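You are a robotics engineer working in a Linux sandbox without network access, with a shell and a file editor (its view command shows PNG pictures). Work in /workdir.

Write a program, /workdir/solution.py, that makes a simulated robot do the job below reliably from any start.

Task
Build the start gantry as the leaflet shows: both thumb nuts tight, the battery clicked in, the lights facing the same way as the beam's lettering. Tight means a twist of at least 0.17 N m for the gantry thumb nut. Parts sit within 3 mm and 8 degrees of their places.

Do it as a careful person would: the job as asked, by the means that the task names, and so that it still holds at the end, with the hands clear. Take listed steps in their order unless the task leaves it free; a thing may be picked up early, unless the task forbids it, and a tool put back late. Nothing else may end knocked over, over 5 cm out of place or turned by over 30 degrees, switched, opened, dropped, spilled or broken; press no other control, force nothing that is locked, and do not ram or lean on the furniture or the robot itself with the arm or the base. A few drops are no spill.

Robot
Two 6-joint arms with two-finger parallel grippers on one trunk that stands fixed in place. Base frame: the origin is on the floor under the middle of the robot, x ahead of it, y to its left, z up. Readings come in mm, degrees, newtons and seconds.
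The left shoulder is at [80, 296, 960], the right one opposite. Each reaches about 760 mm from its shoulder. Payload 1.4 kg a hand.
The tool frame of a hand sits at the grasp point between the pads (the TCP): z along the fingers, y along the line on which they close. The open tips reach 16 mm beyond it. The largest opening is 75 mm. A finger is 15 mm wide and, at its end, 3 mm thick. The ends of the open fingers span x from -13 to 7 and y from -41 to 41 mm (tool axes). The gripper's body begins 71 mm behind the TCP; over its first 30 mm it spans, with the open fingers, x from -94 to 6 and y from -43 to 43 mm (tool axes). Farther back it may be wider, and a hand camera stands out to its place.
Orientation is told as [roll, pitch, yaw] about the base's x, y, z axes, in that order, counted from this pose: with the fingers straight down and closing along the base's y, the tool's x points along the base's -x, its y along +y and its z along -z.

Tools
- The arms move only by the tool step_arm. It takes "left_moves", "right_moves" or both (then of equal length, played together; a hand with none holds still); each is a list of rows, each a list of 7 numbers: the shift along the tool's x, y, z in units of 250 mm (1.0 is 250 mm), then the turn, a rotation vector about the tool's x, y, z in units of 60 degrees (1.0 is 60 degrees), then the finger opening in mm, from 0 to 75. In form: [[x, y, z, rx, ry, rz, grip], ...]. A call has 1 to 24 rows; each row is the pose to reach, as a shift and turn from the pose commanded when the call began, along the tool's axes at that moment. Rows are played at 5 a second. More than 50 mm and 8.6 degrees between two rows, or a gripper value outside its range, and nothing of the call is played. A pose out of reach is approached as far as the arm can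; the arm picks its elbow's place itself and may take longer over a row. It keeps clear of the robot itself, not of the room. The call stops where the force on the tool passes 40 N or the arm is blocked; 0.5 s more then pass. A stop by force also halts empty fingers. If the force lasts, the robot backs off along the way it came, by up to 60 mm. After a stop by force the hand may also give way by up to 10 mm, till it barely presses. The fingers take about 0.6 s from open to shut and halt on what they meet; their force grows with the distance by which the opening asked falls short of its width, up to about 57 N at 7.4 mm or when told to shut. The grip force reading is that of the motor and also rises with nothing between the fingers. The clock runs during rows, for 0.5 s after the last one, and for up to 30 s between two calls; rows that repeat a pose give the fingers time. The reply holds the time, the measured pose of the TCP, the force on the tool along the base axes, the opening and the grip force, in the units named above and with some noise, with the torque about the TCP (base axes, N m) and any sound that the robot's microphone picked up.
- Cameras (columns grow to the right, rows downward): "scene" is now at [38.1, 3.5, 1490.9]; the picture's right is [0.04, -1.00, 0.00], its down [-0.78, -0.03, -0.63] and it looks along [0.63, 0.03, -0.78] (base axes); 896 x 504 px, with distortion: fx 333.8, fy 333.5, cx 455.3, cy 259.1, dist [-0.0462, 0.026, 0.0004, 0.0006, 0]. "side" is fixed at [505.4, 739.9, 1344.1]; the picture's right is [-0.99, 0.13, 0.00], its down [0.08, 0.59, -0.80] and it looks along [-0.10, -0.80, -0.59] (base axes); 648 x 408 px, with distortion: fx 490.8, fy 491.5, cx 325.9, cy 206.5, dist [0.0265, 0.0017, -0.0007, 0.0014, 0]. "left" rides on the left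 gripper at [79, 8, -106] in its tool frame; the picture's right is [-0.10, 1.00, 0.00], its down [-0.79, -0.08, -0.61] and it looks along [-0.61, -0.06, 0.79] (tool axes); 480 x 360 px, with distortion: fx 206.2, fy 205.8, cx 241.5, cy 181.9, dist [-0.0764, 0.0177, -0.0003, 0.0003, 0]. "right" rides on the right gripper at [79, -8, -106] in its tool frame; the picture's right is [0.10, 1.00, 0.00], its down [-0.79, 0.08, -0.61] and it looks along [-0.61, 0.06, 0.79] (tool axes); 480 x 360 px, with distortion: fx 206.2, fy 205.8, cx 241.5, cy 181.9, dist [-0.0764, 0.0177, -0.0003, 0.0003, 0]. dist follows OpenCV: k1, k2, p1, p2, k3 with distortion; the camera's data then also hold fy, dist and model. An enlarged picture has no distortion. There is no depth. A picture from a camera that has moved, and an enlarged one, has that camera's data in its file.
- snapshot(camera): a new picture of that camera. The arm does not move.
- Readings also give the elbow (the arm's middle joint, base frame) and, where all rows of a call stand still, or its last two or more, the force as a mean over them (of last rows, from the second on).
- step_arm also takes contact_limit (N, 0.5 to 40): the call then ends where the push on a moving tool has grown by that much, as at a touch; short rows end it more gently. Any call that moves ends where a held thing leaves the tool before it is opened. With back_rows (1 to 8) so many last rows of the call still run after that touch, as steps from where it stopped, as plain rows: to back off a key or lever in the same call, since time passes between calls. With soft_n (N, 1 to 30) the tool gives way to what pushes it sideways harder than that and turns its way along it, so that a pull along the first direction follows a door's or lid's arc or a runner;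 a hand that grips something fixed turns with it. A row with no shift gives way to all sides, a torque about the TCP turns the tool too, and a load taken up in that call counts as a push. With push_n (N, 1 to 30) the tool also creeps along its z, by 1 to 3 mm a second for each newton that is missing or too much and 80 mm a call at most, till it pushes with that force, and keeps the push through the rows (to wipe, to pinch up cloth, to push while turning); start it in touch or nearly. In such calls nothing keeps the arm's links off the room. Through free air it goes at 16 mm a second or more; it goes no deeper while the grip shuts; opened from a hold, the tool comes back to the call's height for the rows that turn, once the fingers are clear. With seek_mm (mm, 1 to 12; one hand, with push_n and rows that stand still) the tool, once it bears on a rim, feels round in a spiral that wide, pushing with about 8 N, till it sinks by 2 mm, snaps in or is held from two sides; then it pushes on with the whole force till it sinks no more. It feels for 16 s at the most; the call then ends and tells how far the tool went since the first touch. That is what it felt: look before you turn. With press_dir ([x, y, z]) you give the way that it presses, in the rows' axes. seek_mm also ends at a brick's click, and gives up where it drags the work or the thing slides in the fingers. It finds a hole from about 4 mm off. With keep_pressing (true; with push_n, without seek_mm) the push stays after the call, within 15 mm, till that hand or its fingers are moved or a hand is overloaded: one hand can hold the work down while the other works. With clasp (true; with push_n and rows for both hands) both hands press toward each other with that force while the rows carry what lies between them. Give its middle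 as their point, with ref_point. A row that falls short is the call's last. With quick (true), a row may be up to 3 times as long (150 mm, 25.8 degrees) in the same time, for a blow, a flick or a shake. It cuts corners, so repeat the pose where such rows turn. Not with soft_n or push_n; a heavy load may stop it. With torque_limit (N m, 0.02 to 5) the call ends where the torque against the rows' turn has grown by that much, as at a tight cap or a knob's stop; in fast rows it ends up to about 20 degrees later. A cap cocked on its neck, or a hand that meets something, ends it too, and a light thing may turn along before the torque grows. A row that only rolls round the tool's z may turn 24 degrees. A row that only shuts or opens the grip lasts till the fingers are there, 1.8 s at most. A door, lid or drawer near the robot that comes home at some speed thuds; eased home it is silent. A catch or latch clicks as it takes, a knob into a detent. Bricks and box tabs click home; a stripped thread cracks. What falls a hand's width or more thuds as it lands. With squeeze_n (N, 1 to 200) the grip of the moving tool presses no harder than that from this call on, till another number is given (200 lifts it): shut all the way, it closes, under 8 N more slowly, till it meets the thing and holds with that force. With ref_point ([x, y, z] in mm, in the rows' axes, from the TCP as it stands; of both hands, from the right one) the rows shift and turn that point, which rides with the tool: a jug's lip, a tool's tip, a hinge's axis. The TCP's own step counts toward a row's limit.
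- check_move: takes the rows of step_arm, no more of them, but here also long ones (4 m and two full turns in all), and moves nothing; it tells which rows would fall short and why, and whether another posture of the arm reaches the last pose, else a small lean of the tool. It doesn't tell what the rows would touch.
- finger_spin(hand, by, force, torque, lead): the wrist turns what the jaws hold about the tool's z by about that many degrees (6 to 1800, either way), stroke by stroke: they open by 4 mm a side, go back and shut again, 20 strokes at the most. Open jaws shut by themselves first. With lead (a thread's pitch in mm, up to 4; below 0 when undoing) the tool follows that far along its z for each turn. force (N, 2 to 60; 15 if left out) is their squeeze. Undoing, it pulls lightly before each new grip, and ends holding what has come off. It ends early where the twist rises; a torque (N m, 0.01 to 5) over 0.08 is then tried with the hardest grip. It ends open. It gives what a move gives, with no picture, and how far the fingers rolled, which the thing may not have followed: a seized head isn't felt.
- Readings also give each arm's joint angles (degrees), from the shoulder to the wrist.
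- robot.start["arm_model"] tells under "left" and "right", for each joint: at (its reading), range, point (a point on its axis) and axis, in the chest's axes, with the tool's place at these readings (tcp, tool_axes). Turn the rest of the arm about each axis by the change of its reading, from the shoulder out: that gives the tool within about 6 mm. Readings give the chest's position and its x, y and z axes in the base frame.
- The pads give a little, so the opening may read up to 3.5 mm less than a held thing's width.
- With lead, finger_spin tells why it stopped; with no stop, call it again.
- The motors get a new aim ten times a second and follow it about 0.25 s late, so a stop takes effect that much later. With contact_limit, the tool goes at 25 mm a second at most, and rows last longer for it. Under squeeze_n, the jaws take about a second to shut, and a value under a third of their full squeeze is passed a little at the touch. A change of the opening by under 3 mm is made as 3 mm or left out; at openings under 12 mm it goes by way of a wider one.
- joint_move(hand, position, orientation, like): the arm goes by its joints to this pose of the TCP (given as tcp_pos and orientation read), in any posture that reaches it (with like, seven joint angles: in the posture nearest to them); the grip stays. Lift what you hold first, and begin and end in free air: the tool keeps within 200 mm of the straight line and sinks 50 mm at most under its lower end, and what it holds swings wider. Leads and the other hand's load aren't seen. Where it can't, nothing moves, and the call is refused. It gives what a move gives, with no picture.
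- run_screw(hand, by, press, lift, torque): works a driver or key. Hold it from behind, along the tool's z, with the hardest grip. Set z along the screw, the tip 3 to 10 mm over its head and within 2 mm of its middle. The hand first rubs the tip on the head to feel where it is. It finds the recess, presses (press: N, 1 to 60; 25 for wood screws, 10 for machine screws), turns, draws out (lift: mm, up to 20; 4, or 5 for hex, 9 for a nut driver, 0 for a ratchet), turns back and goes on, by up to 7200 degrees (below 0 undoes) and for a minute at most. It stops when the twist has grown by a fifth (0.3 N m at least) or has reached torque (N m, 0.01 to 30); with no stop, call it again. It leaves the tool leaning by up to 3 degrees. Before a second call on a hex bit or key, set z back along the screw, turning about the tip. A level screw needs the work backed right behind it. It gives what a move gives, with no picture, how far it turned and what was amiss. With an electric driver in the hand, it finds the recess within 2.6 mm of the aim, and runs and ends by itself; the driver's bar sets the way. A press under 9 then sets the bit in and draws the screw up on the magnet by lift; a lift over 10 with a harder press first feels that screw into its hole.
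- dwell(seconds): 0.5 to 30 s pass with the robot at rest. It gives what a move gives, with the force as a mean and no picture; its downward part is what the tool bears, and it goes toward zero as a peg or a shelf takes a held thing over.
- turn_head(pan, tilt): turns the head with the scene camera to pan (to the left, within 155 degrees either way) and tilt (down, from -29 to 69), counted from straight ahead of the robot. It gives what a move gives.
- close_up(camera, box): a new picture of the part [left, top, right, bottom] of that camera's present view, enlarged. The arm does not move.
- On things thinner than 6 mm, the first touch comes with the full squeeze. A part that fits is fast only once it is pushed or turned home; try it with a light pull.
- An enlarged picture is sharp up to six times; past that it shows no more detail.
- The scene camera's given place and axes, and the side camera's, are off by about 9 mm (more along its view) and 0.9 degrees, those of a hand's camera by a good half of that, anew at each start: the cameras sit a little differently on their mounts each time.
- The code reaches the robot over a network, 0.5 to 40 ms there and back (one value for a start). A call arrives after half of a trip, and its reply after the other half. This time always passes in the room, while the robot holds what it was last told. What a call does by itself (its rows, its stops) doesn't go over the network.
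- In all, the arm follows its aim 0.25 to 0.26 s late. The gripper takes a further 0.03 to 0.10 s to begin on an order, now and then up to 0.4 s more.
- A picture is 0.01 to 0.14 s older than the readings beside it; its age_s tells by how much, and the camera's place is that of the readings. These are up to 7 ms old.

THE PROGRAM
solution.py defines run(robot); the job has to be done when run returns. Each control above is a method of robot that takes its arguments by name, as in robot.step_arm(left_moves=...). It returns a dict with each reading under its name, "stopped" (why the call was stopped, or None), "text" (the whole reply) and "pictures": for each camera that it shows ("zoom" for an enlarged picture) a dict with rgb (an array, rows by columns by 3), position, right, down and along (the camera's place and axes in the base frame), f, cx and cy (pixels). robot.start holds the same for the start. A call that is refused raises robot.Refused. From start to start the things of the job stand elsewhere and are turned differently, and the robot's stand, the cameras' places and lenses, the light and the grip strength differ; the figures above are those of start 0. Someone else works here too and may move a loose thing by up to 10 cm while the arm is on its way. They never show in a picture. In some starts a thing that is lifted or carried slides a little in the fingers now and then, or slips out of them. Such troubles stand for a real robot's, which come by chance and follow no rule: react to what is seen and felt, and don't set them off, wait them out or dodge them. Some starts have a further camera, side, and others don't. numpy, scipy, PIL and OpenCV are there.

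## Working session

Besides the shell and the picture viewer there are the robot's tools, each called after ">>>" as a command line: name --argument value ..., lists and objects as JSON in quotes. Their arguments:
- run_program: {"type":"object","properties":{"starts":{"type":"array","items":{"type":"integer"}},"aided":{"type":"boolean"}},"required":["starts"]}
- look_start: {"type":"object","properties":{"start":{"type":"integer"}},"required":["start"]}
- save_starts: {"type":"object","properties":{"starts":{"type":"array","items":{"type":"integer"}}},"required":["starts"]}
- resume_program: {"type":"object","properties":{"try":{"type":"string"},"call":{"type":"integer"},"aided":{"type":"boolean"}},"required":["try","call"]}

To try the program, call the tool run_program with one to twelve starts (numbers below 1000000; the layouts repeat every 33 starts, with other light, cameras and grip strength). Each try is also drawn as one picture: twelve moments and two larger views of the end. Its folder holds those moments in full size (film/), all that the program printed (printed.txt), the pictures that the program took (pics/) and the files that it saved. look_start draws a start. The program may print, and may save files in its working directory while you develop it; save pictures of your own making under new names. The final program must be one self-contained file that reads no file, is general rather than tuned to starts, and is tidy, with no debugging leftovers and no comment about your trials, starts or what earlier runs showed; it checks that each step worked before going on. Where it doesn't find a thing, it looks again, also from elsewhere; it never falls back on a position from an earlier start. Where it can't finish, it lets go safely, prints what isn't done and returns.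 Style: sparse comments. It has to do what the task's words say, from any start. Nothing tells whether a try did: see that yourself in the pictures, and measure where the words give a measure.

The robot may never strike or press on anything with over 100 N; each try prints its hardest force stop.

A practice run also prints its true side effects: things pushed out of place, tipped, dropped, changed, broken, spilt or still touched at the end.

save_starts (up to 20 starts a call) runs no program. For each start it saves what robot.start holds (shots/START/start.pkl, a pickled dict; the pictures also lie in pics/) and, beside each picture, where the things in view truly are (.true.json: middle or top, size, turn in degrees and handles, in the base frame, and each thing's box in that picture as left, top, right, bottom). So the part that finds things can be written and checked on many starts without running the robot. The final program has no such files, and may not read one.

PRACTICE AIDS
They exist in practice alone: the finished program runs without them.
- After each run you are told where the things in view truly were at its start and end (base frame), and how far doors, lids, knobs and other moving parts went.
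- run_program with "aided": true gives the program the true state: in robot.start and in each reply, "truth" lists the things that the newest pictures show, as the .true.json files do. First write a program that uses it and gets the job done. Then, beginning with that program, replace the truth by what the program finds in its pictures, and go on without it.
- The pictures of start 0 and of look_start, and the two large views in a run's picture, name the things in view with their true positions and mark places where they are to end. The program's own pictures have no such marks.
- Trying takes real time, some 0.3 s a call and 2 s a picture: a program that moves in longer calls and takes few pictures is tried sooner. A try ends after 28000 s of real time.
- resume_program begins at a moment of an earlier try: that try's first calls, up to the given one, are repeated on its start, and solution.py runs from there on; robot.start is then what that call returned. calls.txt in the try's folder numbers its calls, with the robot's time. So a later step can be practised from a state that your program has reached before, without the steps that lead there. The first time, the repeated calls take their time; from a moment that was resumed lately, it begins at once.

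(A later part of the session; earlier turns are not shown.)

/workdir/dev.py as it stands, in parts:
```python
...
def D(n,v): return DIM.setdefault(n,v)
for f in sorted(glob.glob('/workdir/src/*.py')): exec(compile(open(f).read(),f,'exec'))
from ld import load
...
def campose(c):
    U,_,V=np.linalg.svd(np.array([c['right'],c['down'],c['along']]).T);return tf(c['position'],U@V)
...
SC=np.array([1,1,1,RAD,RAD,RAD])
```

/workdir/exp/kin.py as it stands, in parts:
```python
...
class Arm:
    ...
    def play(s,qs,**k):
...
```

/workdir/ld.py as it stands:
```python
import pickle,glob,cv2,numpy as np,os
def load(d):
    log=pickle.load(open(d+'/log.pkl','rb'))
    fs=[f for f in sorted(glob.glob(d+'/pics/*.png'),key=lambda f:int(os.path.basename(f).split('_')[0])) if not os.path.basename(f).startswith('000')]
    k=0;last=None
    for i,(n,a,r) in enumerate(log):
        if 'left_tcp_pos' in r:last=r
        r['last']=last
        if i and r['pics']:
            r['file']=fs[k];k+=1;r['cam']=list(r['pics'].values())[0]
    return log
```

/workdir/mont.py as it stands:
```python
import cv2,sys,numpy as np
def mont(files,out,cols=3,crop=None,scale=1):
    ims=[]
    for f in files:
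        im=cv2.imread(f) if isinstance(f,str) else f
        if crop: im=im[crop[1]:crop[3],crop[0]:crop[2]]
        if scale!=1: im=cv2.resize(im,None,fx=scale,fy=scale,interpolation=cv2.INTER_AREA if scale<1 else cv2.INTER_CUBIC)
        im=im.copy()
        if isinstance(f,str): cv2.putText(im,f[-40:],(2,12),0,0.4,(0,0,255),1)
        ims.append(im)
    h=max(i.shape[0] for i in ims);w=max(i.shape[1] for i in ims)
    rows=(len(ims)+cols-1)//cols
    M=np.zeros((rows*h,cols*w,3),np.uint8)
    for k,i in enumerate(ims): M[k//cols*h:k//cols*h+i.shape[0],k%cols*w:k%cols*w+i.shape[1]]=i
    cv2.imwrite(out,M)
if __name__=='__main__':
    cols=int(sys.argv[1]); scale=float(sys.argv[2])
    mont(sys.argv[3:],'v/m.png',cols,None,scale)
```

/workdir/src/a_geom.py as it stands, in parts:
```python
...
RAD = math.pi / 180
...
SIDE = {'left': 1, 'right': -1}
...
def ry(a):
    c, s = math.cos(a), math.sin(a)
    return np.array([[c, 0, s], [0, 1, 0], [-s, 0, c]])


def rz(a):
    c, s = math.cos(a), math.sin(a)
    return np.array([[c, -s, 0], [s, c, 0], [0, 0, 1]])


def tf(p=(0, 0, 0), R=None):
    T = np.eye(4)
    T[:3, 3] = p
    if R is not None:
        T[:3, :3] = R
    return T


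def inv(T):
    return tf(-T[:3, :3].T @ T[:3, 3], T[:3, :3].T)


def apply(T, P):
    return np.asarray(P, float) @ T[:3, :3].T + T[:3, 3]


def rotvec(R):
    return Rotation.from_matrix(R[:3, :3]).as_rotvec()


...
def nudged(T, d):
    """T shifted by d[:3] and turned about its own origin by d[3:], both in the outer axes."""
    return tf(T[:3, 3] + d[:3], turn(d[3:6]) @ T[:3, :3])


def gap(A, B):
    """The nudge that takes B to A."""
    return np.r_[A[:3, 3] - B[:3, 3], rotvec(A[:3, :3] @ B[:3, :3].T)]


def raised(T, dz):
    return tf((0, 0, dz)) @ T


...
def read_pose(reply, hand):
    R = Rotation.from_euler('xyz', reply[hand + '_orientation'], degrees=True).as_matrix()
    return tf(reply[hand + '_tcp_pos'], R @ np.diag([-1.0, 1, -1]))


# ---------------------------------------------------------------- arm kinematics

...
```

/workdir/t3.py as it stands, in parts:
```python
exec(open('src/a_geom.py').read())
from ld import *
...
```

View /workdir/v/m.png

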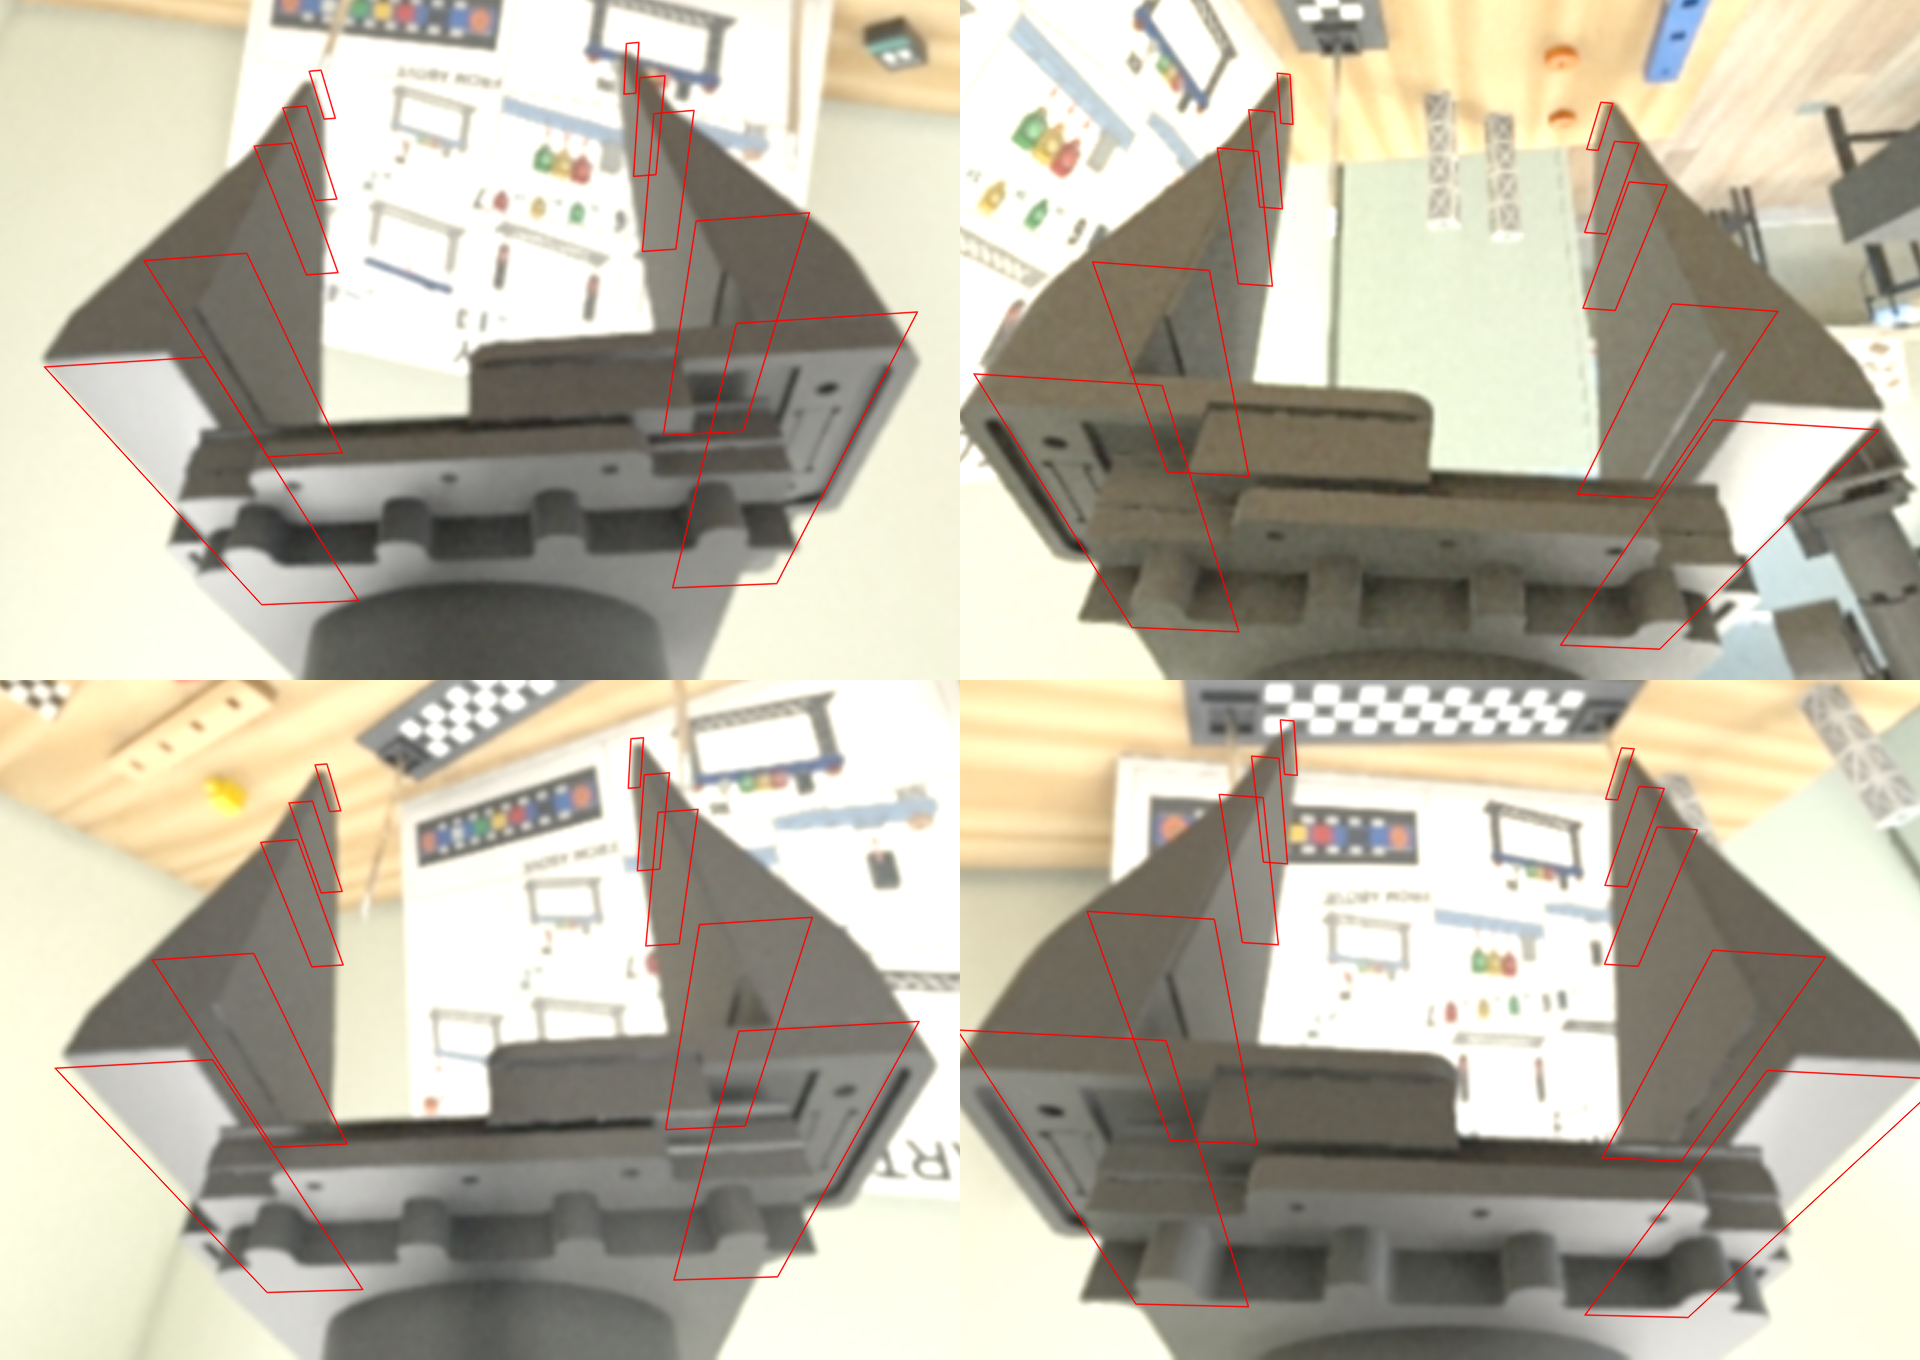

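```bash
cd /workdir; python3 - <<'E'
s=open('src/a_geom.py').read()
s=s[:s.index('# ---------------------------------------------------------------- arm kinematics')]
s=s.replace('''def raised(T, dz):''','''def lever(arm):
    """Turns a nudge about one point into the same nudge about a point that lies `arm` away."""
    M = np.eye(6)
    M[:3, 3:] = np.cross(arm, np.eye(3))
    return M


def axes(T):
    return np.kron(np.eye(2), T[:3, :3])


def variance(shift, angle):
    """The covariance of a nudge with these standard errors, in mm and degrees."""
    return np.diag(np.r_[np.broadcast_to(shift, 3), np.broadcast_to(angle, 3) * RAD] ** 2)


def raised(T, dz):''')
s+='''def camera_pose(picture):
    U, _, V = np.linalg.svd(np.array([picture['right'], picture['down'], picture['along']], float).T)
    return tf(picture['position'], U @ V)


# ---------------------------------------------------------------- arm kinematics

Q_LOW = np.array([-100, -60, -80, -84, -84, -114]) * RAD
Q_HIGH = np.array([100, 110, 78, 84, 84, 114]) * RAD
CHAIN = (((0, 0, 0), 2), ((20, 0, 0), 1), ((0, 0, 264), 1), ((245, 0, 60), 1), ((74, 0, 0), 2), ((0, 0, 0), 0))
WRIST_TO_TOOL = tf((166.3, 0, -44), ry(90 * RAD))
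MASSES = ((1, (0, 0, 132), 1.4), (2, (125, 0, 50), 1.0), (3, (60, 0, 40), 0.5), (4, (30, 0, 0), 0.4),
          (5, (75, 0, -8), 0.75))


def shoulder(hand):
    return np.array([60, 300 * SIDE[hand], 960.0])


def links(hand, q):
    """The frames at the six joints and at the tool, for one set of joint angles or for many."""
    T, frames = tf(shoulder(hand)), []
    for j, (offset, axis) in enumerate(CHAIN):
        A = np.tile(tf(offset), q.shape[:-1] + (1, 1))
        a, b = (axis + 1) % 3, (axis + 2) % 3
        A[..., a, a] = A[..., b, b] = np.cos(q[..., j])
        A[..., b, a] = np.sin(q[..., j])
        A[..., a, b] = -A[..., b, a]
        T = T @ A
        frames.append(T)
    return frames + [T @ WRIST_TO_TOOL]


def fk(hand, q):
    return links(hand, q)[6]


def joint_lines(frames):
    return np.array([T[:3, a] for T, (_, a) in zip(frames, CHAIN)]), np.array([T[:3, 3] for T in frames[:6]])


def jacobian(hand, q, point=None):
    frames = links(hand, q)
    ways, places = joint_lines(frames)
    return np.vstack([np.cross(ways, (frames[6][:3, 3] if point is None else point) - places).T, ways.T])


def loads(hand, q):
    """The torque of the arm's own weight on each joint, in N m."""
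    frames = links(hand, q)
    ways, places = joint_lines(frames)
    torque = np.zeros(6)
    for last, centre, mass in MASSES:
        arm = apply(frames[last], centre) - places
        torque[:last + 1] += (ways[:, 1] * arm[:, 0] - ways[:, 0] * arm[:, 1])[:last + 1] * mass * 9.81e-3
    return torque


def ik(hand, T):
    """Joint angles for one tool pose or for many; not a number where the arm is too short."""
    W = T @ inv(WRIST_TO_TOOL)
    w = W[..., :3, 3] - shoulder(hand)
    q1 = np.arctan2(w[..., 1], w[..., 0])
    c, s = np.cos(q1)[..., None], np.sin(q1)[..., None]
    ahead, aside = c * W[..., 0, :3] + s * W[..., 1, :3], c * W[..., 1, :3] - s * W[..., 0, :3]
    pitch = np.arctan2(-W[..., 2, 0], ahead[..., 0])
    r = np.hypot(w[..., 0], w[..., 1]) - 20 - 74 * np.cos(pitch)
    z = w[..., 2] + 74 * np.sin(pitch)
    a, b, d = 264, math.hypot(245, 60), np.hypot(r, z)
    with np.errstate(invalid='ignore'):
        q2 = np.arctan2(r, z) - np.arccos((a * a + d * d - b * b) / (2 * a * d))
        q3 = math.pi - np.arccos((a * a + b * b - d * d) / (2 * a * b)) - math.atan2(245, 60)
    return np.stack([q1, q2, q3, pitch - q2 - q3, np.arcsin(aside[..., 0].clip(-1, 1)),
                     np.arctan2(-aside[..., 2], aside[..., 1])], -1)


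def room(q):
    """How many degrees the joints keep from the ends of their ranges; below 0 out of reach."""
    return np.nan_to_num(np.minimum(q - Q_LOW, Q_HIGH - q).min(-1) / RAD, nan=-99)
'''
open('src/a_geom.py','w').write(s)
E
cat > src/d_belief.py <<'E'


# ---------------------------------------------------------------- what is believed about the arms and the parts

# Per joint: zero error, give under load, play in the gears, and what is left over at each pose.
JOINT_ERRORS = np.array([[0] * 6, [0, 0.03, 0.18, 0.1, 0.4, 0.3], [-0.16, -0.07, -0.02, -0.05, -0.1, -0.12], [0] * 6]) * RAD
JOINT_DOUBTS = np.array([[1, 1.5, 2, 2.5, 1.5, 2], [0, 0.05, 0.12, 0.2, 0.3, 0.3], [0.03] * 6,
                         [0.06, 0.04, 0.04, 0.06, 0.08, 0.1]]) * RAD


class Belief:
    """A Kalman filter over the joints' errors and a tree of frames: the robot, its cameras and the things."""

    def __init__(self):
        self.cov = np.zeros((0, 0))
        self.slot, self.parent, self.local = {}, {}, {}
        self.errors, self.read, self.play = {}, {}, {}
        self.put('robot', None, tf(), variance((0, 0, 2), (0.05, 0.05, 0)))
        for hand in SIDE:
            self.reset(hand, np.diag(JOINT_DOUBTS.ravel() ** 2))
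            self.errors[hand], self.play[hand] = JOINT_ERRORS.copy(), np.zeros(6)

    def reset(self, name, cov):
        if name not in self.slot:
            self.slot[name] = np.arange(len(cov)) + len(self.cov)
            self.cov = np.pad(self.cov, (0, len(cov)))
        at = self.slot[name]
        self.cov[at], self.cov[:, at] = 0, 0
        self.cov[np.ix_(at, at)] = cov

    def put(self, name, parent, T, cov):
        self.reset(name, cov)
        self.parent[name], self.local[name] = parent, T

    def loosen(self, name, cov, about=(0, 0, 0)):
        """Allows for an unseen move of a thing, turning about a point of its own."""
        M = lever(-self.local[name][:3, :3] @ about)
        self.cov[np.ix_(self.slot[name], self.slot[name])] += M @ cov @ M.T

    def moved(self, hand, q, last_way=None):
        """Takes new joint readings; `last_way` is the step by which a long move ended."""
        step = q - self.read.get(hand, q)
        self.read[hand] = q
        self.play[hand] = np.clip(self.play[hand] + step / (0.15 * RAD), -1, 1)
        if last_way is not None:
            self.play[hand] = np.where(abs(last_way) > 0.5 * RAD, np.sign(last_way), self.play[hand])
        keep = np.exp(-abs(step) / (0.4 * RAD))
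        zeros, rest = self.slot[hand][:6], self.slot[hand][18:]
        self.errors[hand][3] *= keep
        self.cov[rest] *= keep[:, None]
        self.cov[:, rest] *= keep
        self.cov[rest, rest] += (1 - keep ** 2) * JOINT_DOUBTS[3] ** 2
        self.cov[zeros, zeros] += (0.02 * RAD) ** 2 * abs(step).max()

    def misreading(self, hand, q, play):
        """By how much the joints truly stand beyond their readings there."""
        zero, give, slack, _ = self.errors[hand]
        return zero + give * loads(hand, q) + slack * play

    def joints(self, hand):
        q = self.read[hand]
        return q + self.misreading(hand, q, self.play[hand]) + self.errors[hand][3]

    def frame(self, name):
        """A frame's pose in the room, and how that is nudged by the filter's errors."""
        G = np.zeros((6, len(self.cov)))
        if name is None:
            return tf(), G
        if name in SIDE:
            q, parent = self.joints(name), 'robot'
            factors = np.r_[np.ones(6), loads(name, self.read[name]), self.play[name], np.ones(6)]
            local, own = fk(name, q), np.tile(jacobian(name, q), 4) * factors
        else:
            parent, local, own = self.parent[name], self.local[name], np.eye(6)
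        outer, G = self.frame(parent)
        G = lever(outer[:3, :3] @ local[:3, 3]) @ G
        G[:, self.slot[name]] += axes(outer) @ own
        return outer @ local, G

    def pose(self, name):
        if name in SIDE:
            return self.local['robot'] @ fk(name, self.joints(name))
        return tf() if name is None else self.pose(self.parent[name]) @ self.local[name]

    def between(self, observer, name):
        """A frame's pose in the observer's frame, and how that is nudged by the filter's errors."""
        (C, GC), (T, GT) = self.frame(observer), self.frame(name)
        return inv(C) @ T, axes(C).T @ (GT - lever(T[:3, 3] - C[:3, 3]) @ GC)

    def doubt(self, observer, name):
        """The covariance of a frame's pose against the observer's, in the room's axes."""
        A = axes(self.pose(observer)) @ self.between(observer, name)[1]
        return A @ self.cov @ A.T

    def shift(self, change):
        for name, at in self.slot.items():
            if name in SIDE:
                self.errors[name] += change[at].reshape(4, 6)
            else:
                self.local[name] = nudged(self.local[name], change[at])

    def observe(self, observer, name, seen, information):
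        """Takes a pose that was measured in the observer's frame and axes."""
        change = np.zeros(len(self.cov))
        for _ in range(2):
            T, A = self.between(observer, name)
            gain = self.cov @ A.T @ np.linalg.solve(np.eye(6) + information @ A @ self.cov @ A.T, information)
            more = gain @ (gap(seen, T) + A @ change) - change
            self.shift(more)
            change += more
        self.cov -= gain @ A @ self.cov
        self.cov = (self.cov + self.cov.T) / 2

    def hand_over(self, name, parent):
        """From now on the thing rides with this parent."""
        T, A = self.between(parent, name)
        F = np.eye(len(self.cov))
        F[self.slot[name]] = A
        self.cov = F @ self.cov @ F.T
        self.parent[name], self.local[name] = parent, T

    def relabel(self, name, symmetry):
        """Names a thing's pose by another of the poses that look the same."""
        at, M = self.slot[name], lever(self.local[name][:3, :3] @ symmetry[:3, 3])
        self.cov[at] = M @ self.cov[at]
        self.cov[:, at] = self.cov[:, at] @ M.T
        self.local[name] = self.local[name] @ symmetry
E
python3 - <<'E'
from dev import *
q=np.array([.3,.2,-.1,.9,.3,-.8]);T=fk('left',q);print(ik('left',T)-q, ik('left',np.array([T,raised(T,900)])),room(ik('left',np.array([T,raised(T,900)]))))
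d=np.array([.1,.2,.3,.001,.002,-.001]);arm=np.array([10,20,-30.]);A=tf((5,6,7));B=tf((15,26,-23));print(gap(nudged(A,d)@inv(A)@B,B),lever(arm)@d)
log=load('runs/008_start0')
for h in SIDE:
    L=[];qp=None
    for n,k,r in log:
        if h+'_moves' in k:
            q=ik(h,read_pose(r,h));j=r[h+'_joint angles'];s=SIDE[h];q2=np.array([-s*j[0],j[1],j[3]-90,j[4],s*(j[5]-90),-s*j[6]])*RAD
            if qp is not None: L.append((np.sign(q-qp)*(abs(q-qp)>2*RAD),(r['qc'][-1]-q)/RAD,(q-q2)/RAD,r['chest position']))
            qp=q
    sg,lag,dq,ch=map(np.array,zip(*L))
    for s in (1,-1): print(h,s,np.array([lag[sg[:,j]==s,j].mean() for j in range(6)]),np.array([lag[sg[:,j]==s,j].std() for j in range(6)]))
    print('ik-vs-joints',dq.mean(0),dq.std(0),ch.std(0))
    Ms=[inv(read_pose(r['last'],h))@campose(r['cam']) for n,k,r in log if k.get('camera')==h];print(np.array([gap(M,Ms[0])/SC for M in Ms]).std(0),np.mean([M[:3,3] for M in Ms],0))
    c=log[0][2]['pics'][h];print((inv(read_pose(log[0][2],h))@campose(c))[:3,3])
E
```

```text
[ 0. -0.  0. -0. -0.  0.] [[ 0.3  0.2 -0.1  0.9  0.3 -0.8]
 [ 0.3  nan  nan  nan  0.3 -0.8]] [ 32.43 -99.  ]
[ 0.06  0.22  0.3   0.    0.   -0.  ] [ 0.06  0.22  0.3   0.    0.   -0.  ]Traceback (most recent call last):
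  File "<stdin>", line 10, in <module>
KeyError: 'qc'
```

```bash
cd /workdir; python3 - <<'E'
from dev import *
for d in ('runs/008_start0','runs/008_start21'):
  log=load(d)
  for h in SIDE:
    L=[];qp=None
    for n,k,r in log:
        if h+'_moves' in k and 'qc' in r:
            q=ik(h,read_pose(r,h));j=r[h+'_joint angles'];s=SIDE[h];q2=np.array([-s*j[0],j[1],j[3]-90,j[4],s*(j[5]-90),-s*j[6]])*RAD
            if qp is not None: L.append((np.sign(q-qp)*(abs(q-qp)>2*RAD),(r['qc'][-1]-q)/RAD,(q-q2)/RAD,r['chest position']))
            qp=q
    sg,lag,dq,ch=map(np.array,zip(*L))
    for s in (1,-1): print(h,s,np.array([lag[sg[:,j]==s,j].mean() for j in range(6)]),np.array([lag[sg[:,j]==s,j].std() for j in range(6)]))
    print('ik-vs-joints',dq.mean(0),dq.std(0),ch.std(0))
    Ms=[inv(read_pose(r['last'],h))@campose(r['cam']) for n,k,r in log if k.get('camera')==h];print(np.array([gap(M,Ms[0])/SC for M in Ms]).std(0),np.mean([M[:3,3] for M in Ms],0))
    c=log[0][2]['pics'][h];print((inv(read_pose(log[0][2],h))@campose(c))[:3,3], log[0][2][h+'_orientation'],log[0][2][h+'_contact_force'])
E
```

```text
left 1 [0.23 1.3  0.86 0.79 1.   0.83] [0.17 0.26 0.27 0.3  0.19 0.22]
left -1 [-0.29 -1.38 -1.1  -1.03 -0.93 -0.83] [0.13 0.39 0.32 0.24 0.26 0.21]
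ik-vs-joints [ 0.    0.   -0.01  0.    0.   -0.  ] [0.04 0.06 0.1  0.08 0.05 0.05] [0. 0. 0.]
[0.6  0.53 0.29 0.06 0.07 0.04] [  79.18    7.21 -107.27]
[  80.15    7.37 -107.73] [0.1, -0.1, -0.3] [-0.2, 0.0, 0.1]
right 1 [0.27 1.35 0.77 1.02 0.93 1.02] [0.17 0.37 0.2  0.38 0.21 0.29]
right -1 [-0.46 -1.19 -1.4  -0.99 -0.85 -1.15] [0.16 0.42 0.48 0.22 0.24 0.24]
ik-vs-joints [-0.   -0.01  0.    0.    0.   -0.  ] [0.05 0.06 0.09 0.07 0.05 0.05] [0. 0. 0.]
[0.33 0.27 0.16 0.06 0.05 0.03] [  79.57   -8.03 -105.91]
[  79.32   -8.24 -105.8 ] [-0.2, 1.3, -0.8] [0.4, -0.1, -0.3]
left 1 [0.4  1.01 1.1  0.57 1.23 0.87] [0.25 1.01 0.38 1.21 0.33 0.19]
left -1 [-0.37 -1.42 -0.59 -1.22 -1.13 -0.84] [0.24 0.51 1.99 0.42 0.34 0.31]
ik-vs-joints [ 0.   -0.   -0.    0.01 -0.    0.01] [0.04 0.06 0.11 0.09 0.04 0.05] [0. 0. 0.]
[0.29 0.54 0.2  0.04 0.05 0.03] [  79.03    7.75 -106.85]
[  78.98    7.62 -107.01] [0.9, -0.3, 0.6] [-0.1, 0.0, 0.3]
right 1 [0.31 1.45 0.71 0.96 1.06 1.1 ] [0.18 0.35 0.34 0.34 0.2  0.22]
right -1 [-0.37 -1.36 -1.37 -0.96 -0.85 -0.99] [0.2  0.39 0.59 0.34 0.21 0.26]
ik-vs-joints [ 0.   -0.01  0.02 -0.03 -0.   -0.  ] [0.03 0.06 0.08 0.07 0.05 0.05] [0.   0.01 0.  ]
[0.22 0.21 0.12 0.04 0.04 0.03] [  79.5    -7.73 -105.95]
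[  79.45   -7.42 -106.05] [-0.5, 0.5, -0.8] [0.1, -0.1, -0.2]
```

```bash
cd /workdir; python3 - <<'E'
from dev import *
for d in ('runs/008_start0','runs/008_start21'):
  log=load(d)
  for h in SIDE:
    rows=[]
    for i,(n,k,r) in enumerate(log):
        if k.get('camera')==h and n=='snapshot' and 'qc' in r['last']:
            T=read_pose(r['last'],h);q=ik(h,T);C=campose(r['cam']);lag=r['last']['qc'][-1]-q
            rows.append((apply(inv(T),C[:3,3]),T[:3,:3],jacobian(h,q,C[:3,3])[:3]*np.sign(lag),campose(log[i+1][2]['cam'])[:3,3]-C[:3,3],q))
    y=np.concatenate([r[0] for r in rows])
    for name,F in (('const',lambda r:np.zeros((3,1))),('world',lambda r:r[1].T),('creep',lambda r:r[1].T@r[2]*RAD),('both',lambda r:np.c_[r[1].T,r[1].T@r[2]*RAD])):
        A=np.vstack([np.c_[np.eye(3),F(r)] for r in rows]);p=np.linalg.lstsq(A,y,rcond=None)[0];print(d[-2:],h,name,p,(A@p-y).reshape(-1,3).std(0))
    print('between pics',np.std([r[3] for r in rows],0))
E
```

```text
t0 left const [  79.18    7.21 -107.27    0.  ] [0.6  0.52 0.28]
t0 left world [  79.49    7.8  -106.33   -0.25   -0.65    1.23] [0.15 0.17 0.15]
t0 left creep [  79.18    7.19 -107.27   -0.01   -0.01   -0.02   -0.      0.04    0.07] [0.59 0.5  0.29]
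t0 left both [  79.49    7.8  -106.34   -0.25   -0.65    1.22   -0.      0.     -0.     -0.      0.      0.  ] [0.15 0.17 0.14]
between pics [0.07 0.05 0.04]
t0 right const [  79.57   -8.02 -105.91    0.  ] [0.33 0.27 0.15]
t0 right world [  79.51   -7.73 -106.41    0.24   -0.3    -0.55] [0.16 0.21 0.14]
t0 right creep [  79.57   -8.03 -105.9     0.01   -0.01   -0.     -0.02   -0.04   -0.01] [0.31 0.27 0.16]
t0 right both [  79.51   -7.72 -106.45    0.27   -0.31   -0.59   -0.01   -0.01   -0.01   -0.01   -0.     -0.  ] [0.16 0.2  0.14]
between pics [0.05 0.04 0.05]
21 left const [  79.03    7.75 -106.84    0.  ] [0.29 0.53 0.19]
21 left world [  79.55    7.72 -106.3     0.5    -0.04    0.8 ] [0.14 0.19 0.14]
21 left creep [  79.05    7.73 -106.87   -0.02   -0.     -0.02    0.02    0.02    0.09] [0.26 0.48 0.2 ]
21 left both [  79.55    7.72 -106.3     0.49   -0.03    0.8     0.     -0.     -0.01    0.01   -0.01    0.01] [0.13 0.18 0.14]
between pics [0.04 0.04 0.05]
21 right const [  79.5    -7.73 -105.95    0.  ] [0.22 0.21 0.12]
21 right world [  79.52   -7.78 -106.4     0.23    0.25   -0.36] [0.15 0.18 0.12]
21 right creep [  79.5    -7.73 -105.94    0.      0.      0.01   -0.01   -0.01    0.02] [0.21 0.2  0.12]
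21 right both [  79.52   -7.78 -106.38    0.22    0.24   -0.34   -0.      0.      0.01    0.      0.01    0.01] [0.14 0.18 0.12]
between pics [0.04 0.02 0.04]
```

```bash
cd /workdir; cat >> src/a_geom.py <<'E'


def read_joints(reply, hand):
    """The joint readings, sharpened by the finer reading of the tool's pose."""
    j, s = reply[hand + '_joint angles'], SIDE[hand]
    q = np.array([-s * j[0], j[1], j[3] - 90, j[4], s * (j[5] - 90), -s * j[6]]) * RAD
    w = np.array([10] * 3 + [18 / RAD] * 3)
    A = np.vstack([jacobian(hand, q) * w[:, None], np.eye(6) * 20 / RAD])
    b = np.r_[gap(read_pose(reply, hand), fk(hand, q)) * w, np.zeros(6)]
    return q + np.linalg.lstsq(A, b, rcond=None)[0]
E
cat > src/e_arm.py <<'E'


# ---------------------------------------------------------------- moving the arms

# By joint, backward and forward: how far it trails its command, and the least one-row pulse that moves it.
TRAIL = np.array([[0.35, 1.3, 1.25, 0.95, 0.9, 0.9], [0.35, 1.3, 0.8, 0.9, 0.9, 0.9]]) * RAD
PULSE = np.array([[1.2, 2.05, 1.9, 1.0, 1.25, 1.15], [1.2, 1.55, 1.5, 1.0, 1.25, 1.15]]) * RAD
PULSE_GAIN = np.array([0.2, 0.57, 0.63, 0.29, 0.36, 0.33])
PULSE_NOISE = np.array([0.12, 0.06, 0.07, 0.04, 0.04, 0.04]) * RAD
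JOINTS = np.arange(6)
CHOICES = np.array(list(itertools.product((0, 1), repeat=6))[1:], bool)


class Trouble(Exception):
    """A step went wrong."""


class Arm:
    """Moves one arm in its true joint angles, allowing for friction."""

    def __init__(self, robot, belief, hand):
        self.robot, self.belief, self.hand = robot, belief, hand
        self.aim = read_pose(robot.start, hand)
        self.grip = min(75.0, robot.start[hand + '_width'])
        self.trail, self.pulse = TRAIL.copy(), PULSE.copy()
        self.take(robot.start)

    def take(self, reply, last_way=None):
        self.reply, self.width = reply, reply[self.hand + '_width']
        self.belief.moved(self.hand, read_joints(reply, self.hand), last_way)

    @property
    def q(self):
        return self.belief.joints(self.hand)

    @property
    def read(self):
        return self.belief.read[self.hand]

    @property
    def pose(self):
        return self.belief.pose(self.hand)

    def solve(self, T):
        return ik(self.hand, inv(self.belief.local['robot']) @ T)

    def send(self, commands, last_way=None, **options):
        """Plays commanded joint angles, one a row."""
        poses, before = [], self.aim
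        for T in fk(self.hand, np.array(commands)):
            d = gap(T, before)
            n = math.ceil(max(np.linalg.norm(d[:3]) / 48, np.linalg.norm(d[3:]) / (8.3 * RAD), 1))
            poses += [nudged(before, d * (k + 1) / n) for k in range(n)]
            before = T
        for first in range(0, len(poses), 24):
            steps = [inv(self.aim) @ T for T in poses[first:first + 24]]
            rows = [[*(T[:3, 3] / 250), *(rotvec(T) / (60 * RAD)), self.grip] for T in steps]
            reply = self.robot.step_arm(**{self.hand + '_moves': np.array(rows).tolist()}, **options)
            self.aim = poses[first:first + 24][-1]
            self.take(reply, last_way if first + 24 >= len(poses) else None)
            if reply['stopped']:
                self.regain()
                raise Trouble(f"the {self.hand} arm was stopped: {reply['stopped']}")

    def regain(self):
        """Sets the commanded pose to the measured one."""
        position, orientation = (list(self.reply[self.hand + key]) for key in ('_tcp_pos', '_orientation'))
        self.aim = read_pose(self.reply, self.hand)
        try:
            self.take(self.robot.joint_move(hand=self.hand, position=position, orientation=orientation))
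        except self.robot.Refused:
            pass

    def fingers(self, width, **options):
        self.grip = float(width)
        self.send([self.read] * 2, **options)

    def follow(self, path, speed=45.0, pause=(), relax=True):
        """Goes through these joint angles at `speed` mm a row, and waits at those numbered in `pause`."""
        commands, here, way = [], self.q, np.zeros(6)
        for i, q in enumerate(path):
            d = gap(fk(self.hand, q), fk(self.hand, here))
            n = math.ceil(max(np.linalg.norm(d[:3]) / speed, np.linalg.norm(d[3:]) / (speed / 6 * RAD),
                              abs(q - here).max() / (speed / 5 * RAD), 1e-3))
            step = q - here
            way = np.where(way * step > 0, way + step, step)
            sense = np.clip(way / (0.25 * RAD), -1, 1)
            lead = sense * self.trail[(sense > 0).astype(int), JOINTS]
            for k in range(1, n + 1):
                true = here + step * k / n
                wanted = true - self.belief.misreading(self.hand, true, sense)
                commands.append(wanted + lead)
            commands += commands[-1:] * (2 if i == len(path) - 1 else i in pause)
            here = q
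        self.send(commands + [wanted] * relax, way)
        if relax:
            late = np.clip((wanted - self.read) * sense, -0.5 * RAD, 0.5 * RAD)
            self.trail[(sense > 0).astype(int), JOINTS] += 0.15 * late * (abs(way) > 3 * RAD)

    def line(self, T, speed=15.0, **options):
        """Takes the tool straight to a pose."""
        start = self.pose
        d = gap(T, start)
        n = math.ceil(max(np.linalg.norm(d[:3]) / speed, np.linalg.norm(d[3:]) / (speed / 3 * RAD), 1e-3))
        path = self.solve(np.array([nudged(start, d * (k + 1) / n) for k in range(n)]))
        if room(path).min() < -3:
            raise Trouble(f'a pose is out of the {self.hand} arm\'s reach')
        self.follow(path, **options)

    def miss(self, T, point, tolerance):
        """How far the tool is from a pose, at a point of its own, in tolerances."""
        here = self.pose
        return np.r_[apply(T, point) - apply(here, point), gap(T, here)[3:]] / tolerance

    def settle(self, T, point=(0, 0, 0), across=0.8, up=1.2, tilt=1.5, yaw=1.5, tries=6):
        """Edges up to a pose by short pulses, which move the joints by less than they would slip."""
        tolerance = np.array([across, across, up, tilt * RAD, tilt * RAD, yaw * RAD])
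        for _ in range(tries):
            miss = self.miss(T, point, tolerance)
            if abs(miss).max() < 1:
                return True
            J = jacobian(self.hand, self.q, apply(self.pose, point)) / tolerance[:, None]
            effect, plans = np.linalg.norm(J, axis=0), []
            for used in CHOICES:
                step = np.zeros(6)
                A = J[:, used]
                step[used] = np.linalg.solve(A.T @ A + np.diag((0.2 * effect[used]) ** 2), A.T @ miss)
                noise = effect * (PULSE_NOISE + 0.2 * abs(step)) * used
                plans.append((((J @ step - miss) ** 2).sum() + (noise ** 2).sum(), step))
            step = min(plans, key=lambda plan: plan[0])[1]
            if abs(step).max() > 1.2 * RAD:
                self.line(T)
            else:
                self.tap(step)
        return abs(self.miss(T, point, tolerance)).max() < 1

    def tap(self, step):
        start, forward = self.read, (step > 0).astype(int)
        while True:
            push = np.sign(step) * (self.pulse[forward, JOINTS] + abs(step) / PULSE_GAIN)
            d = gap(fk(self.hand, start + push), self.aim)
            if abs(step).max() < 0.05 * RAD or (np.linalg.norm(d[:3]) < 46 and np.linalg.norm(d[3:]) < 8 * RAD):
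                break
            step = step * 0.85
        self.send([start + push, start + step])
        short = np.clip((abs(step) - (self.read - start) * np.sign(step)) / PULSE_GAIN, -0.6 * RAD, 0.6 * RAD)
        self.pulse[forward, JOINTS] += 0.45 * short * (step != 0)
        self.pulse = np.clip(self.pulse, 0.5 * PULSE, 2 * PULSE)

    def sink(self, depth, point=(0, 0, 0)):
        """Lowers a point of the tool softly, by the shoulder alone. Returns how far it sank."""
        before = apply(self.pose, point)
        step = np.zeros(6)
        step[1] = -depth / jacobian(self.hand, self.q, before)[2, 1]
        lead = np.sign(step) * self.trail[int(depth > 0)]
        self.send([self.read + lead + step * k for k in (0.3, 0.65, 1, 1)])
        return before[2] - apply(self.pose, point)[2]
E
cat > exp/devtools.py <<'E'


import pickle, time, sys, traceback
class Log:
    def __init__(s, robot):
        s.r = robot; s.log = []; s.start = robot.start; s.Refused = robot.Refused; s.t = 0; s.n = 0; s.add('start', {}, robot.start)
    def add(s, n, k, r):
        d = {a: b for a, b in r.items() if a != 'pictures'}
        d['pics'] = {c: {a: b for a, b in p.items() if a != 'rgb'} for c, p in r.get('pictures', {}).items()}
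        s.t = r.get('t', s.t); s.log.append((n, k, d))
    def save(s): pickle.dump(s.log, open('log.pkl', 'wb'))
    def __getattr__(s, n):
        def f(**k):
            r = getattr(s.r, n)(**k); s.add(n, k, r); return r
        return f
np.set_printoptions(precision=2, suppress=True, linewidth=200)
SC = np.array([1, 1, 1, RAD, RAD, RAD])
E
cat > exp/e7.py <<'E'
def run(robot):
    r = Log(robot); b = Belief(); A = {h: Arm(r, b, h) for h in SIDE}
    for h, a in A.items():
        a.follow([np.array([22*SIDE[h],-25,30,70,0,0])*RAD])
    r.turn_head(pan=0, tilt=56)
    c = r.snapshot(camera='scene')['pictures']['scene']
    def px(p):
        d = (np.array(p) - c['position']) @ camera_pose(c)[:3, :3]; return d[:, :2] / d[:, 2:] * c['f'] + (c['cx'], c['cy'])
    uv = px([(200, 560, 740), (200, -560, 740), (800, 0, 900), (160, 0, 740)])
    lo, hi = uv.min(0), uv.max(0)
    w, h = 180, 101
    for y in np.linspace(lo[1], hi[1] - h, math.ceil((hi[1] - lo[1] - 4) / (h - 4))):
        for x in np.linspace(lo[0], hi[0] - w, math.ceil((hi[0] - lo[0] - 4) / (w - 4))):
            r.close_up(camera='scene', box=[int(x), int(y), int(x) + w, int(y) + h])
    a = A['left']; rng = np.random.default_rng(0); T0 = tf((330, 200, 980), rz(-.3) @ ry(150 * RAD)); out = []
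    a.follow([a.solve(T0)])
    for k in range(3):
        T = nudged(T0, np.r_[rng.normal(0, 12, 3), 0, 0, 0]); a.line(T); e0 = gap(T, a.pose) / SC; n = len(r.log)
        ok = a.settle(T, across=.25, up=.8, tilt=.8, yaw=.8, tries=10); out.append(len(r.log) - n); r.log[-1][2]['res'] = (e0, gap(T, a.pose) / SC, ok, len(r.log) - n)
    p = a.pose; a.regain(); print(out, 'regain', gap(a.pose, p) / SC, a.reply['left_contact_force'], a.reply['t'] - r.log[-2][2]['t'])
    r.save()
E
cat > build.py <<'E'
import sys,re,glob,json,os
"""build.py [extra files]: dev build. build.py final: the tidy program."""
src=''.join(open(f).read() for f in sorted(glob.glob('/workdir/src/*.py')))
src=re.sub(r"D\('\w+', *(-?[\w.]+)\)",r'\1',src)
if sys.argv[1:]==['final']:
    src=''.join(l for l in src.splitlines(True) if not l.rstrip().endswith('#D'))
else:
    src+=open('/workdir/exp/devtools.py').read()+''.join(open(f).read() for f in sys.argv[1:])
open('/workdir/solution.py','w').write(src);compile(src,'solution.py','exec');print(src.count('\n'),'lines')
E
python3 build.py exp/e7.py
```

```text
930 lines
```

>>> run_program --starts '[1,2]' --aided true

```text
start 1: the program ran to its end; ended at 21 s after 26 calls; force stops 0; side effects: none; picture: runs/011_start1/film.png
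truly, at the start (base frame, mm): gantry base middle [579.0, 66.0, 820.0], turned 80.0 degrees; gantry beam middle [400.0, 202.0, 751.0], turned 91.0 degrees; truss tower middle [580.0, 254.0, 800.0], turned -93.0 degrees; truss tower middle [632.0, 346.0, 800.0], turned -93.0 degrees; red start light middle [464.0, -63.0, 760.0], turned -78.0 degrees; yellow start light middle [472.0, -272.0, 760.0], turned -106.0 degrees; green start light middle [464.0, 30.0, 760.0], turned 17.0 degrees; chequered flag middle [528.0, -158.0, 784.0], turned -116.0 degrees; gantry thumb nut middle [460.0, 112.0, 746.0], turned 41.0 degrees; gantry thumb nut middle [532.0, 319.0, 746.0], turned -136.0 degrees; block battery middle [403.0, 392.0, 749.0], turned 84.0 degrees
truly, at the end (base frame, mm): gantry base middle [579.0, 66.0, 820.0], turned 80.0 degrees; gantry beam middle [400.0, 202.0, 751.0], turned 91.0 degrees; truss tower middle [580.0, 254.0, 800.0], turned -93.0 degrees; truss tower middle [632.0, 346.0, 800.0], turned -93.0 degrees; red start light middle [464.0, -63.0, 760.0], turned -78.0 degrees; yellow start light middle [472.0, -272.0, 760.0], turned -106.0 degrees; green start light middle [464.0, 30.0, 760.0], turned 17.0 degrees; chequered flag middle [528.0, -158.0, 784.0], turned -116.0 degrees; gantry thumb nut middle [460.0, 112.0, 746.0], turned 41.0 degrees; gantry thumb nut middle [532.0, 319.0, 746.0], turned -136.0 degrees; block battery middle [403.0, 392.0, 749.0], turned 84.0 degrees; start gantry leaflet middle [752.0, 82.0, 883.0], turned -89.0 degrees
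[4, 3, 1] regain [-0.02  0.   -0.07  0.    0.01  0.  ] [0.0, 0.7, 0.2] 0.6999999999999993

start 2: the program ran to its end; ended at 29 s after 36 calls; force stops 0; side effects: none; picture: runs/011_start2/film.png
truly, at the start (base frame, mm): gantry base middle [486.0, 32.0, 820.0], turned -88.0 degrees; gantry beam middle [321.0, 0.0, 751.0], turned -95.0 degrees; truss tower middle [401.0, 181.0, 800.0], turned -127.0 degrees; truss tower middle [642.0, 275.0, 800.0], turned -87.0 degrees; red start light middle [382.0, -63.0, 760.0], turned 74.0 degrees; yellow start light middle [335.0, -201.0, 760.0], turned 123.0 degrees; green start light middle [270.0, -388.0, 760.0], turned -34.0 degrees; chequered flag middle [471.0, -222.0, 784.0], turned -114.0 degrees; gantry thumb nut middle [259.0, 84.0, 746.0], turned -178.0 degrees; gantry thumb nut middle [406.0, 68.0, 746.0], turned 154.0 degrees; block battery middle [424.0, 368.0, 749.0], turned 25.0 degrees; start gantry leaflet middle [634.0, -43.0, 883.0], turned -87.0 degrees
truly, at the end (base frame, mm): gantry base middle [486.0, 32.0, 820.0], turned -88.0 degrees; gantry beam middle [321.0, 0.0, 751.0], turned -95.0 degrees; truss tower middle [401.0, 181.0, 800.0], turned -127.0 degrees; truss tower middle [642.0, 275.0, 800.0], turned -87.0 degrees; red start light middle [382.0, -63.0, 760.0], turned 74.0 degrees; yellow start light middle [335.0, -201.0, 760.0], turned 123.0 degrees; green start light middle [270.0, -388.0, 760.0], turned -34.0 degrees; chequered flag middle [471.0, -222.0, 784.0], turned -114.0 degrees; gantry thumb nut middle [259.0, 84.0, 746.0], turned -178.0 degrees; gantry thumb nut middle [406.0, 68.0, 746.0], turned 154.0 degrees; block battery middle [424.0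, 368.0, 749.0], turned 25.0 degrees; start gantry leaflet middle [634.0, -43.0, 883.0], turned -87.0 degrees
[10, 2, 3] regain [ 0.02 -0.01  0.01 -0.   -0.    0.01] [-0.9, 0.8, -1.0] 0.8000000000000007
```

```bash
cd /workdir; python3 - <<'E'
from dev import *
for d in sorted(glob.glob('runs/011_*')):
    log=load(d)
    for n,k,r in log:
        if 'res' in r: print(*r['res'])
    print(log[-1][2]['text'][:300].replace('\n','|'))
    fs=[r['file'] for n,k,r in log if n=='close_up'];print(len(fs),[r['cam']['f'] for n,k,r in log if n=='close_up'][:2])
mont([r['file'] for n,k,r in log if n in('close_up','snapshot')],'v/m.png',4,None,.5)
E
```

```text
[-0.17 -0.01  1.89  0.14 -0.15 -0.03] [ 0.05  0.04 -0.21  0.2   0.32  0.23] True 4
[-0.95  0.99  0.77  0.09 -0.04 -0.06] [ 0.02 -0.05 -0.25 -0.22  0.09  0.32] True 3
[-0.02  0.91  2.59 -0.14 -0.33 -0.04] [ 0.13  0.19  0.33 -0.18  0.15 -0.13] True 1
t: 20.8|left_tcp_pos: [350.8, 210.4, 979.1]|left_orientation: [0.4, -31.6, -17.2]|left_contact_force: [0.0, 0.7, 0.2]|left_moment: [-0.03, -0.01, -0.01]|left_width: 75.0|left_finger_force: 0.1|left_joint angles: [17.4, -12.2, 0.0, 118.5, 42.1, 90.5, 0.1]|left_elbow: [26.0, 311.0, 1218.0]|right_tcp_p
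9 [1606.5, 1643.7]
[-1.61  0.68 -4.82  0.4   1.05 -0.18] [-0.41  0.18 -0.57 -0.47  0.08  0.41] False 10
[-0.37 -2.25  1.43 -0.13 -0.3  -0.12] [ 0.18  0.05  0.55  0.7  -0.37 -0.11] True 2
[ 1.54  1.04  2.78  0.05 -1.09  0.21] [ 0.04 -0.17 -0.5  -0.06 -0.04 -0.23] True 3
t: 28.8|left_tcp_pos: [350.9, 210.4, 980.0]|left_orientation: [0.1, -31.5, -16.8]|left_contact_force: [-0.9, 0.8, -1.0]|left_moment: [-0.01, -0.01, -0.02]|left_width: 75.0|left_finger_force: 0.0|left_joint angles: [17.2, -12.1, 0.0, 118.2, 42.5, 90.3, 0.4]|left_elbow: [26.1, 310.2, 1218.0]|right_tcp
12 [1761.0, 1797.6]
```

View /workdir/v/m.png

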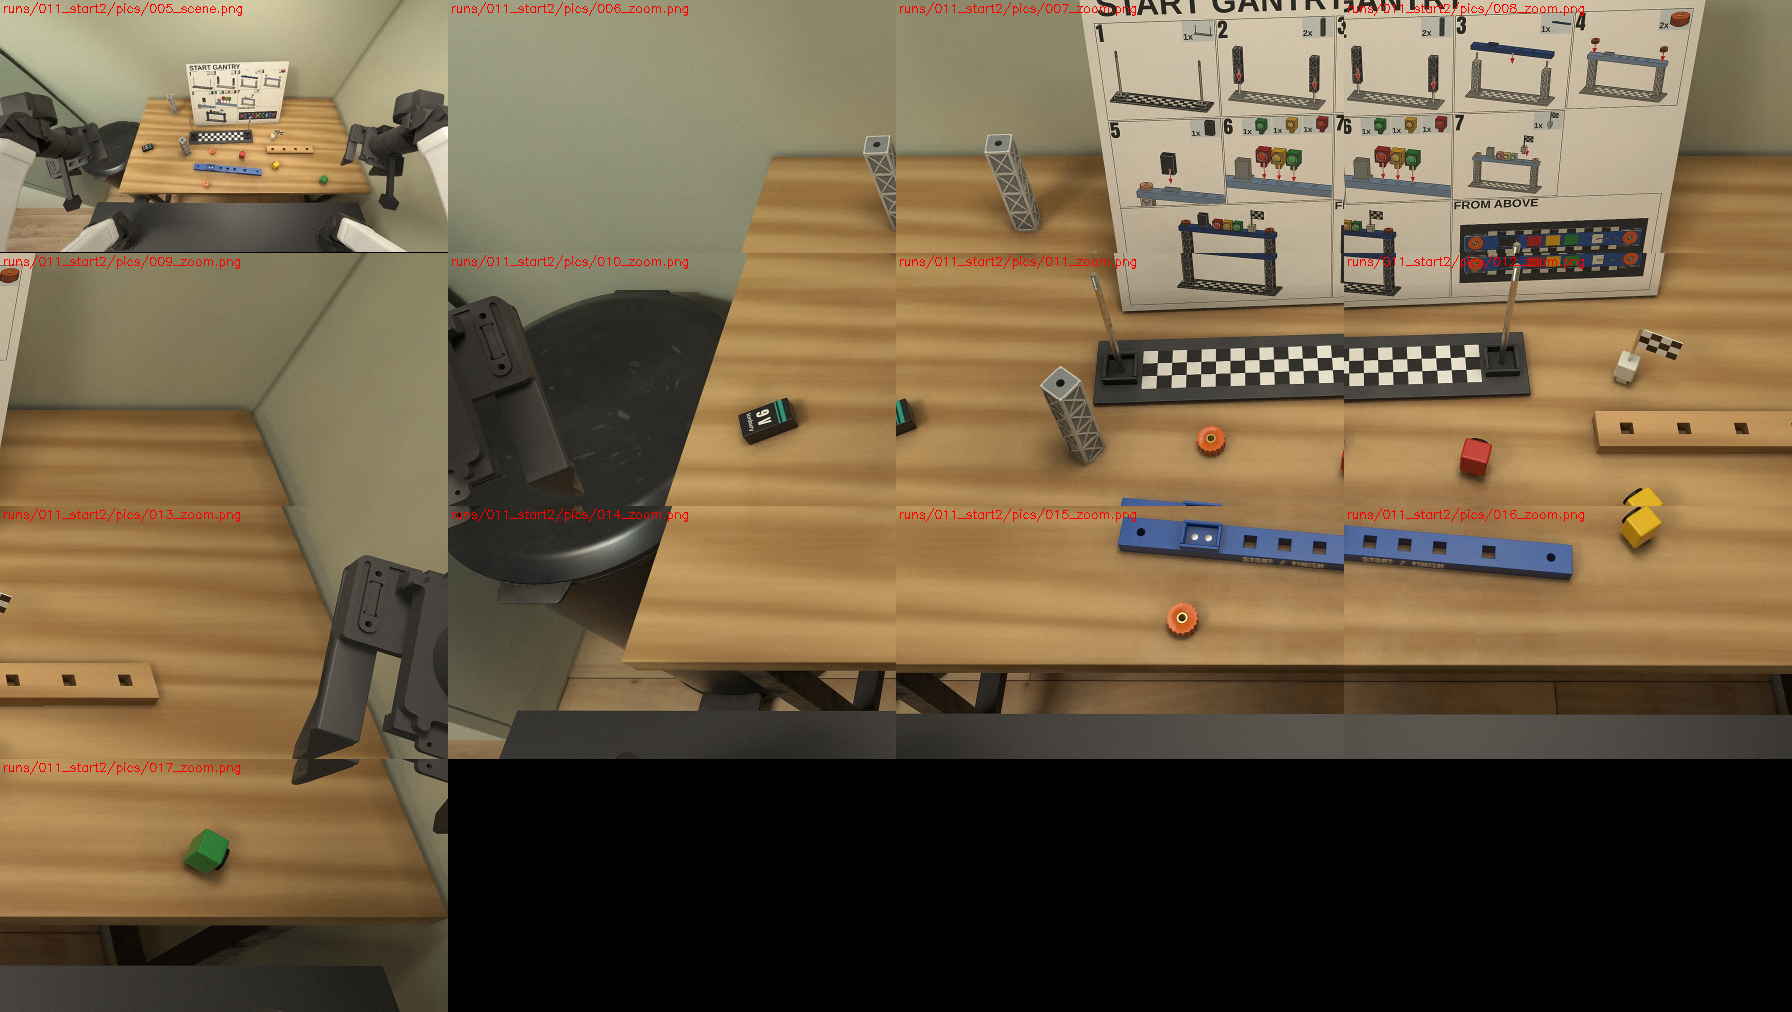

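```bash
cd /workdir; python3 - <<'E'
s=open('exp/e7.py').read()
s=s[:s.index("    a = A['left']")]+'''    for h, a in A.items():
        a.follow([a.solve(tf((340, 150 * SIDE[h], 980), rz(-.3 * SIDE[h]) @ ry(175 * RAD)))])
        r.close_up(camera=h, box=[120, 130, 360, 310])
        a.fingers(30); r.close_up(camera=h, box=[120, 130, 360, 310])
        if h == 'left': a.follow([np.array([22*SIDE[h],-25,30,70,0,0])*RAD])
    r.save()
'''
s=s.replace("(800, 0, 900)","(800, 0, 1000)")
open('exp/e7.py','w').write(s)
E
python3 build.py exp/e7.py
```

```text
929 lines
```

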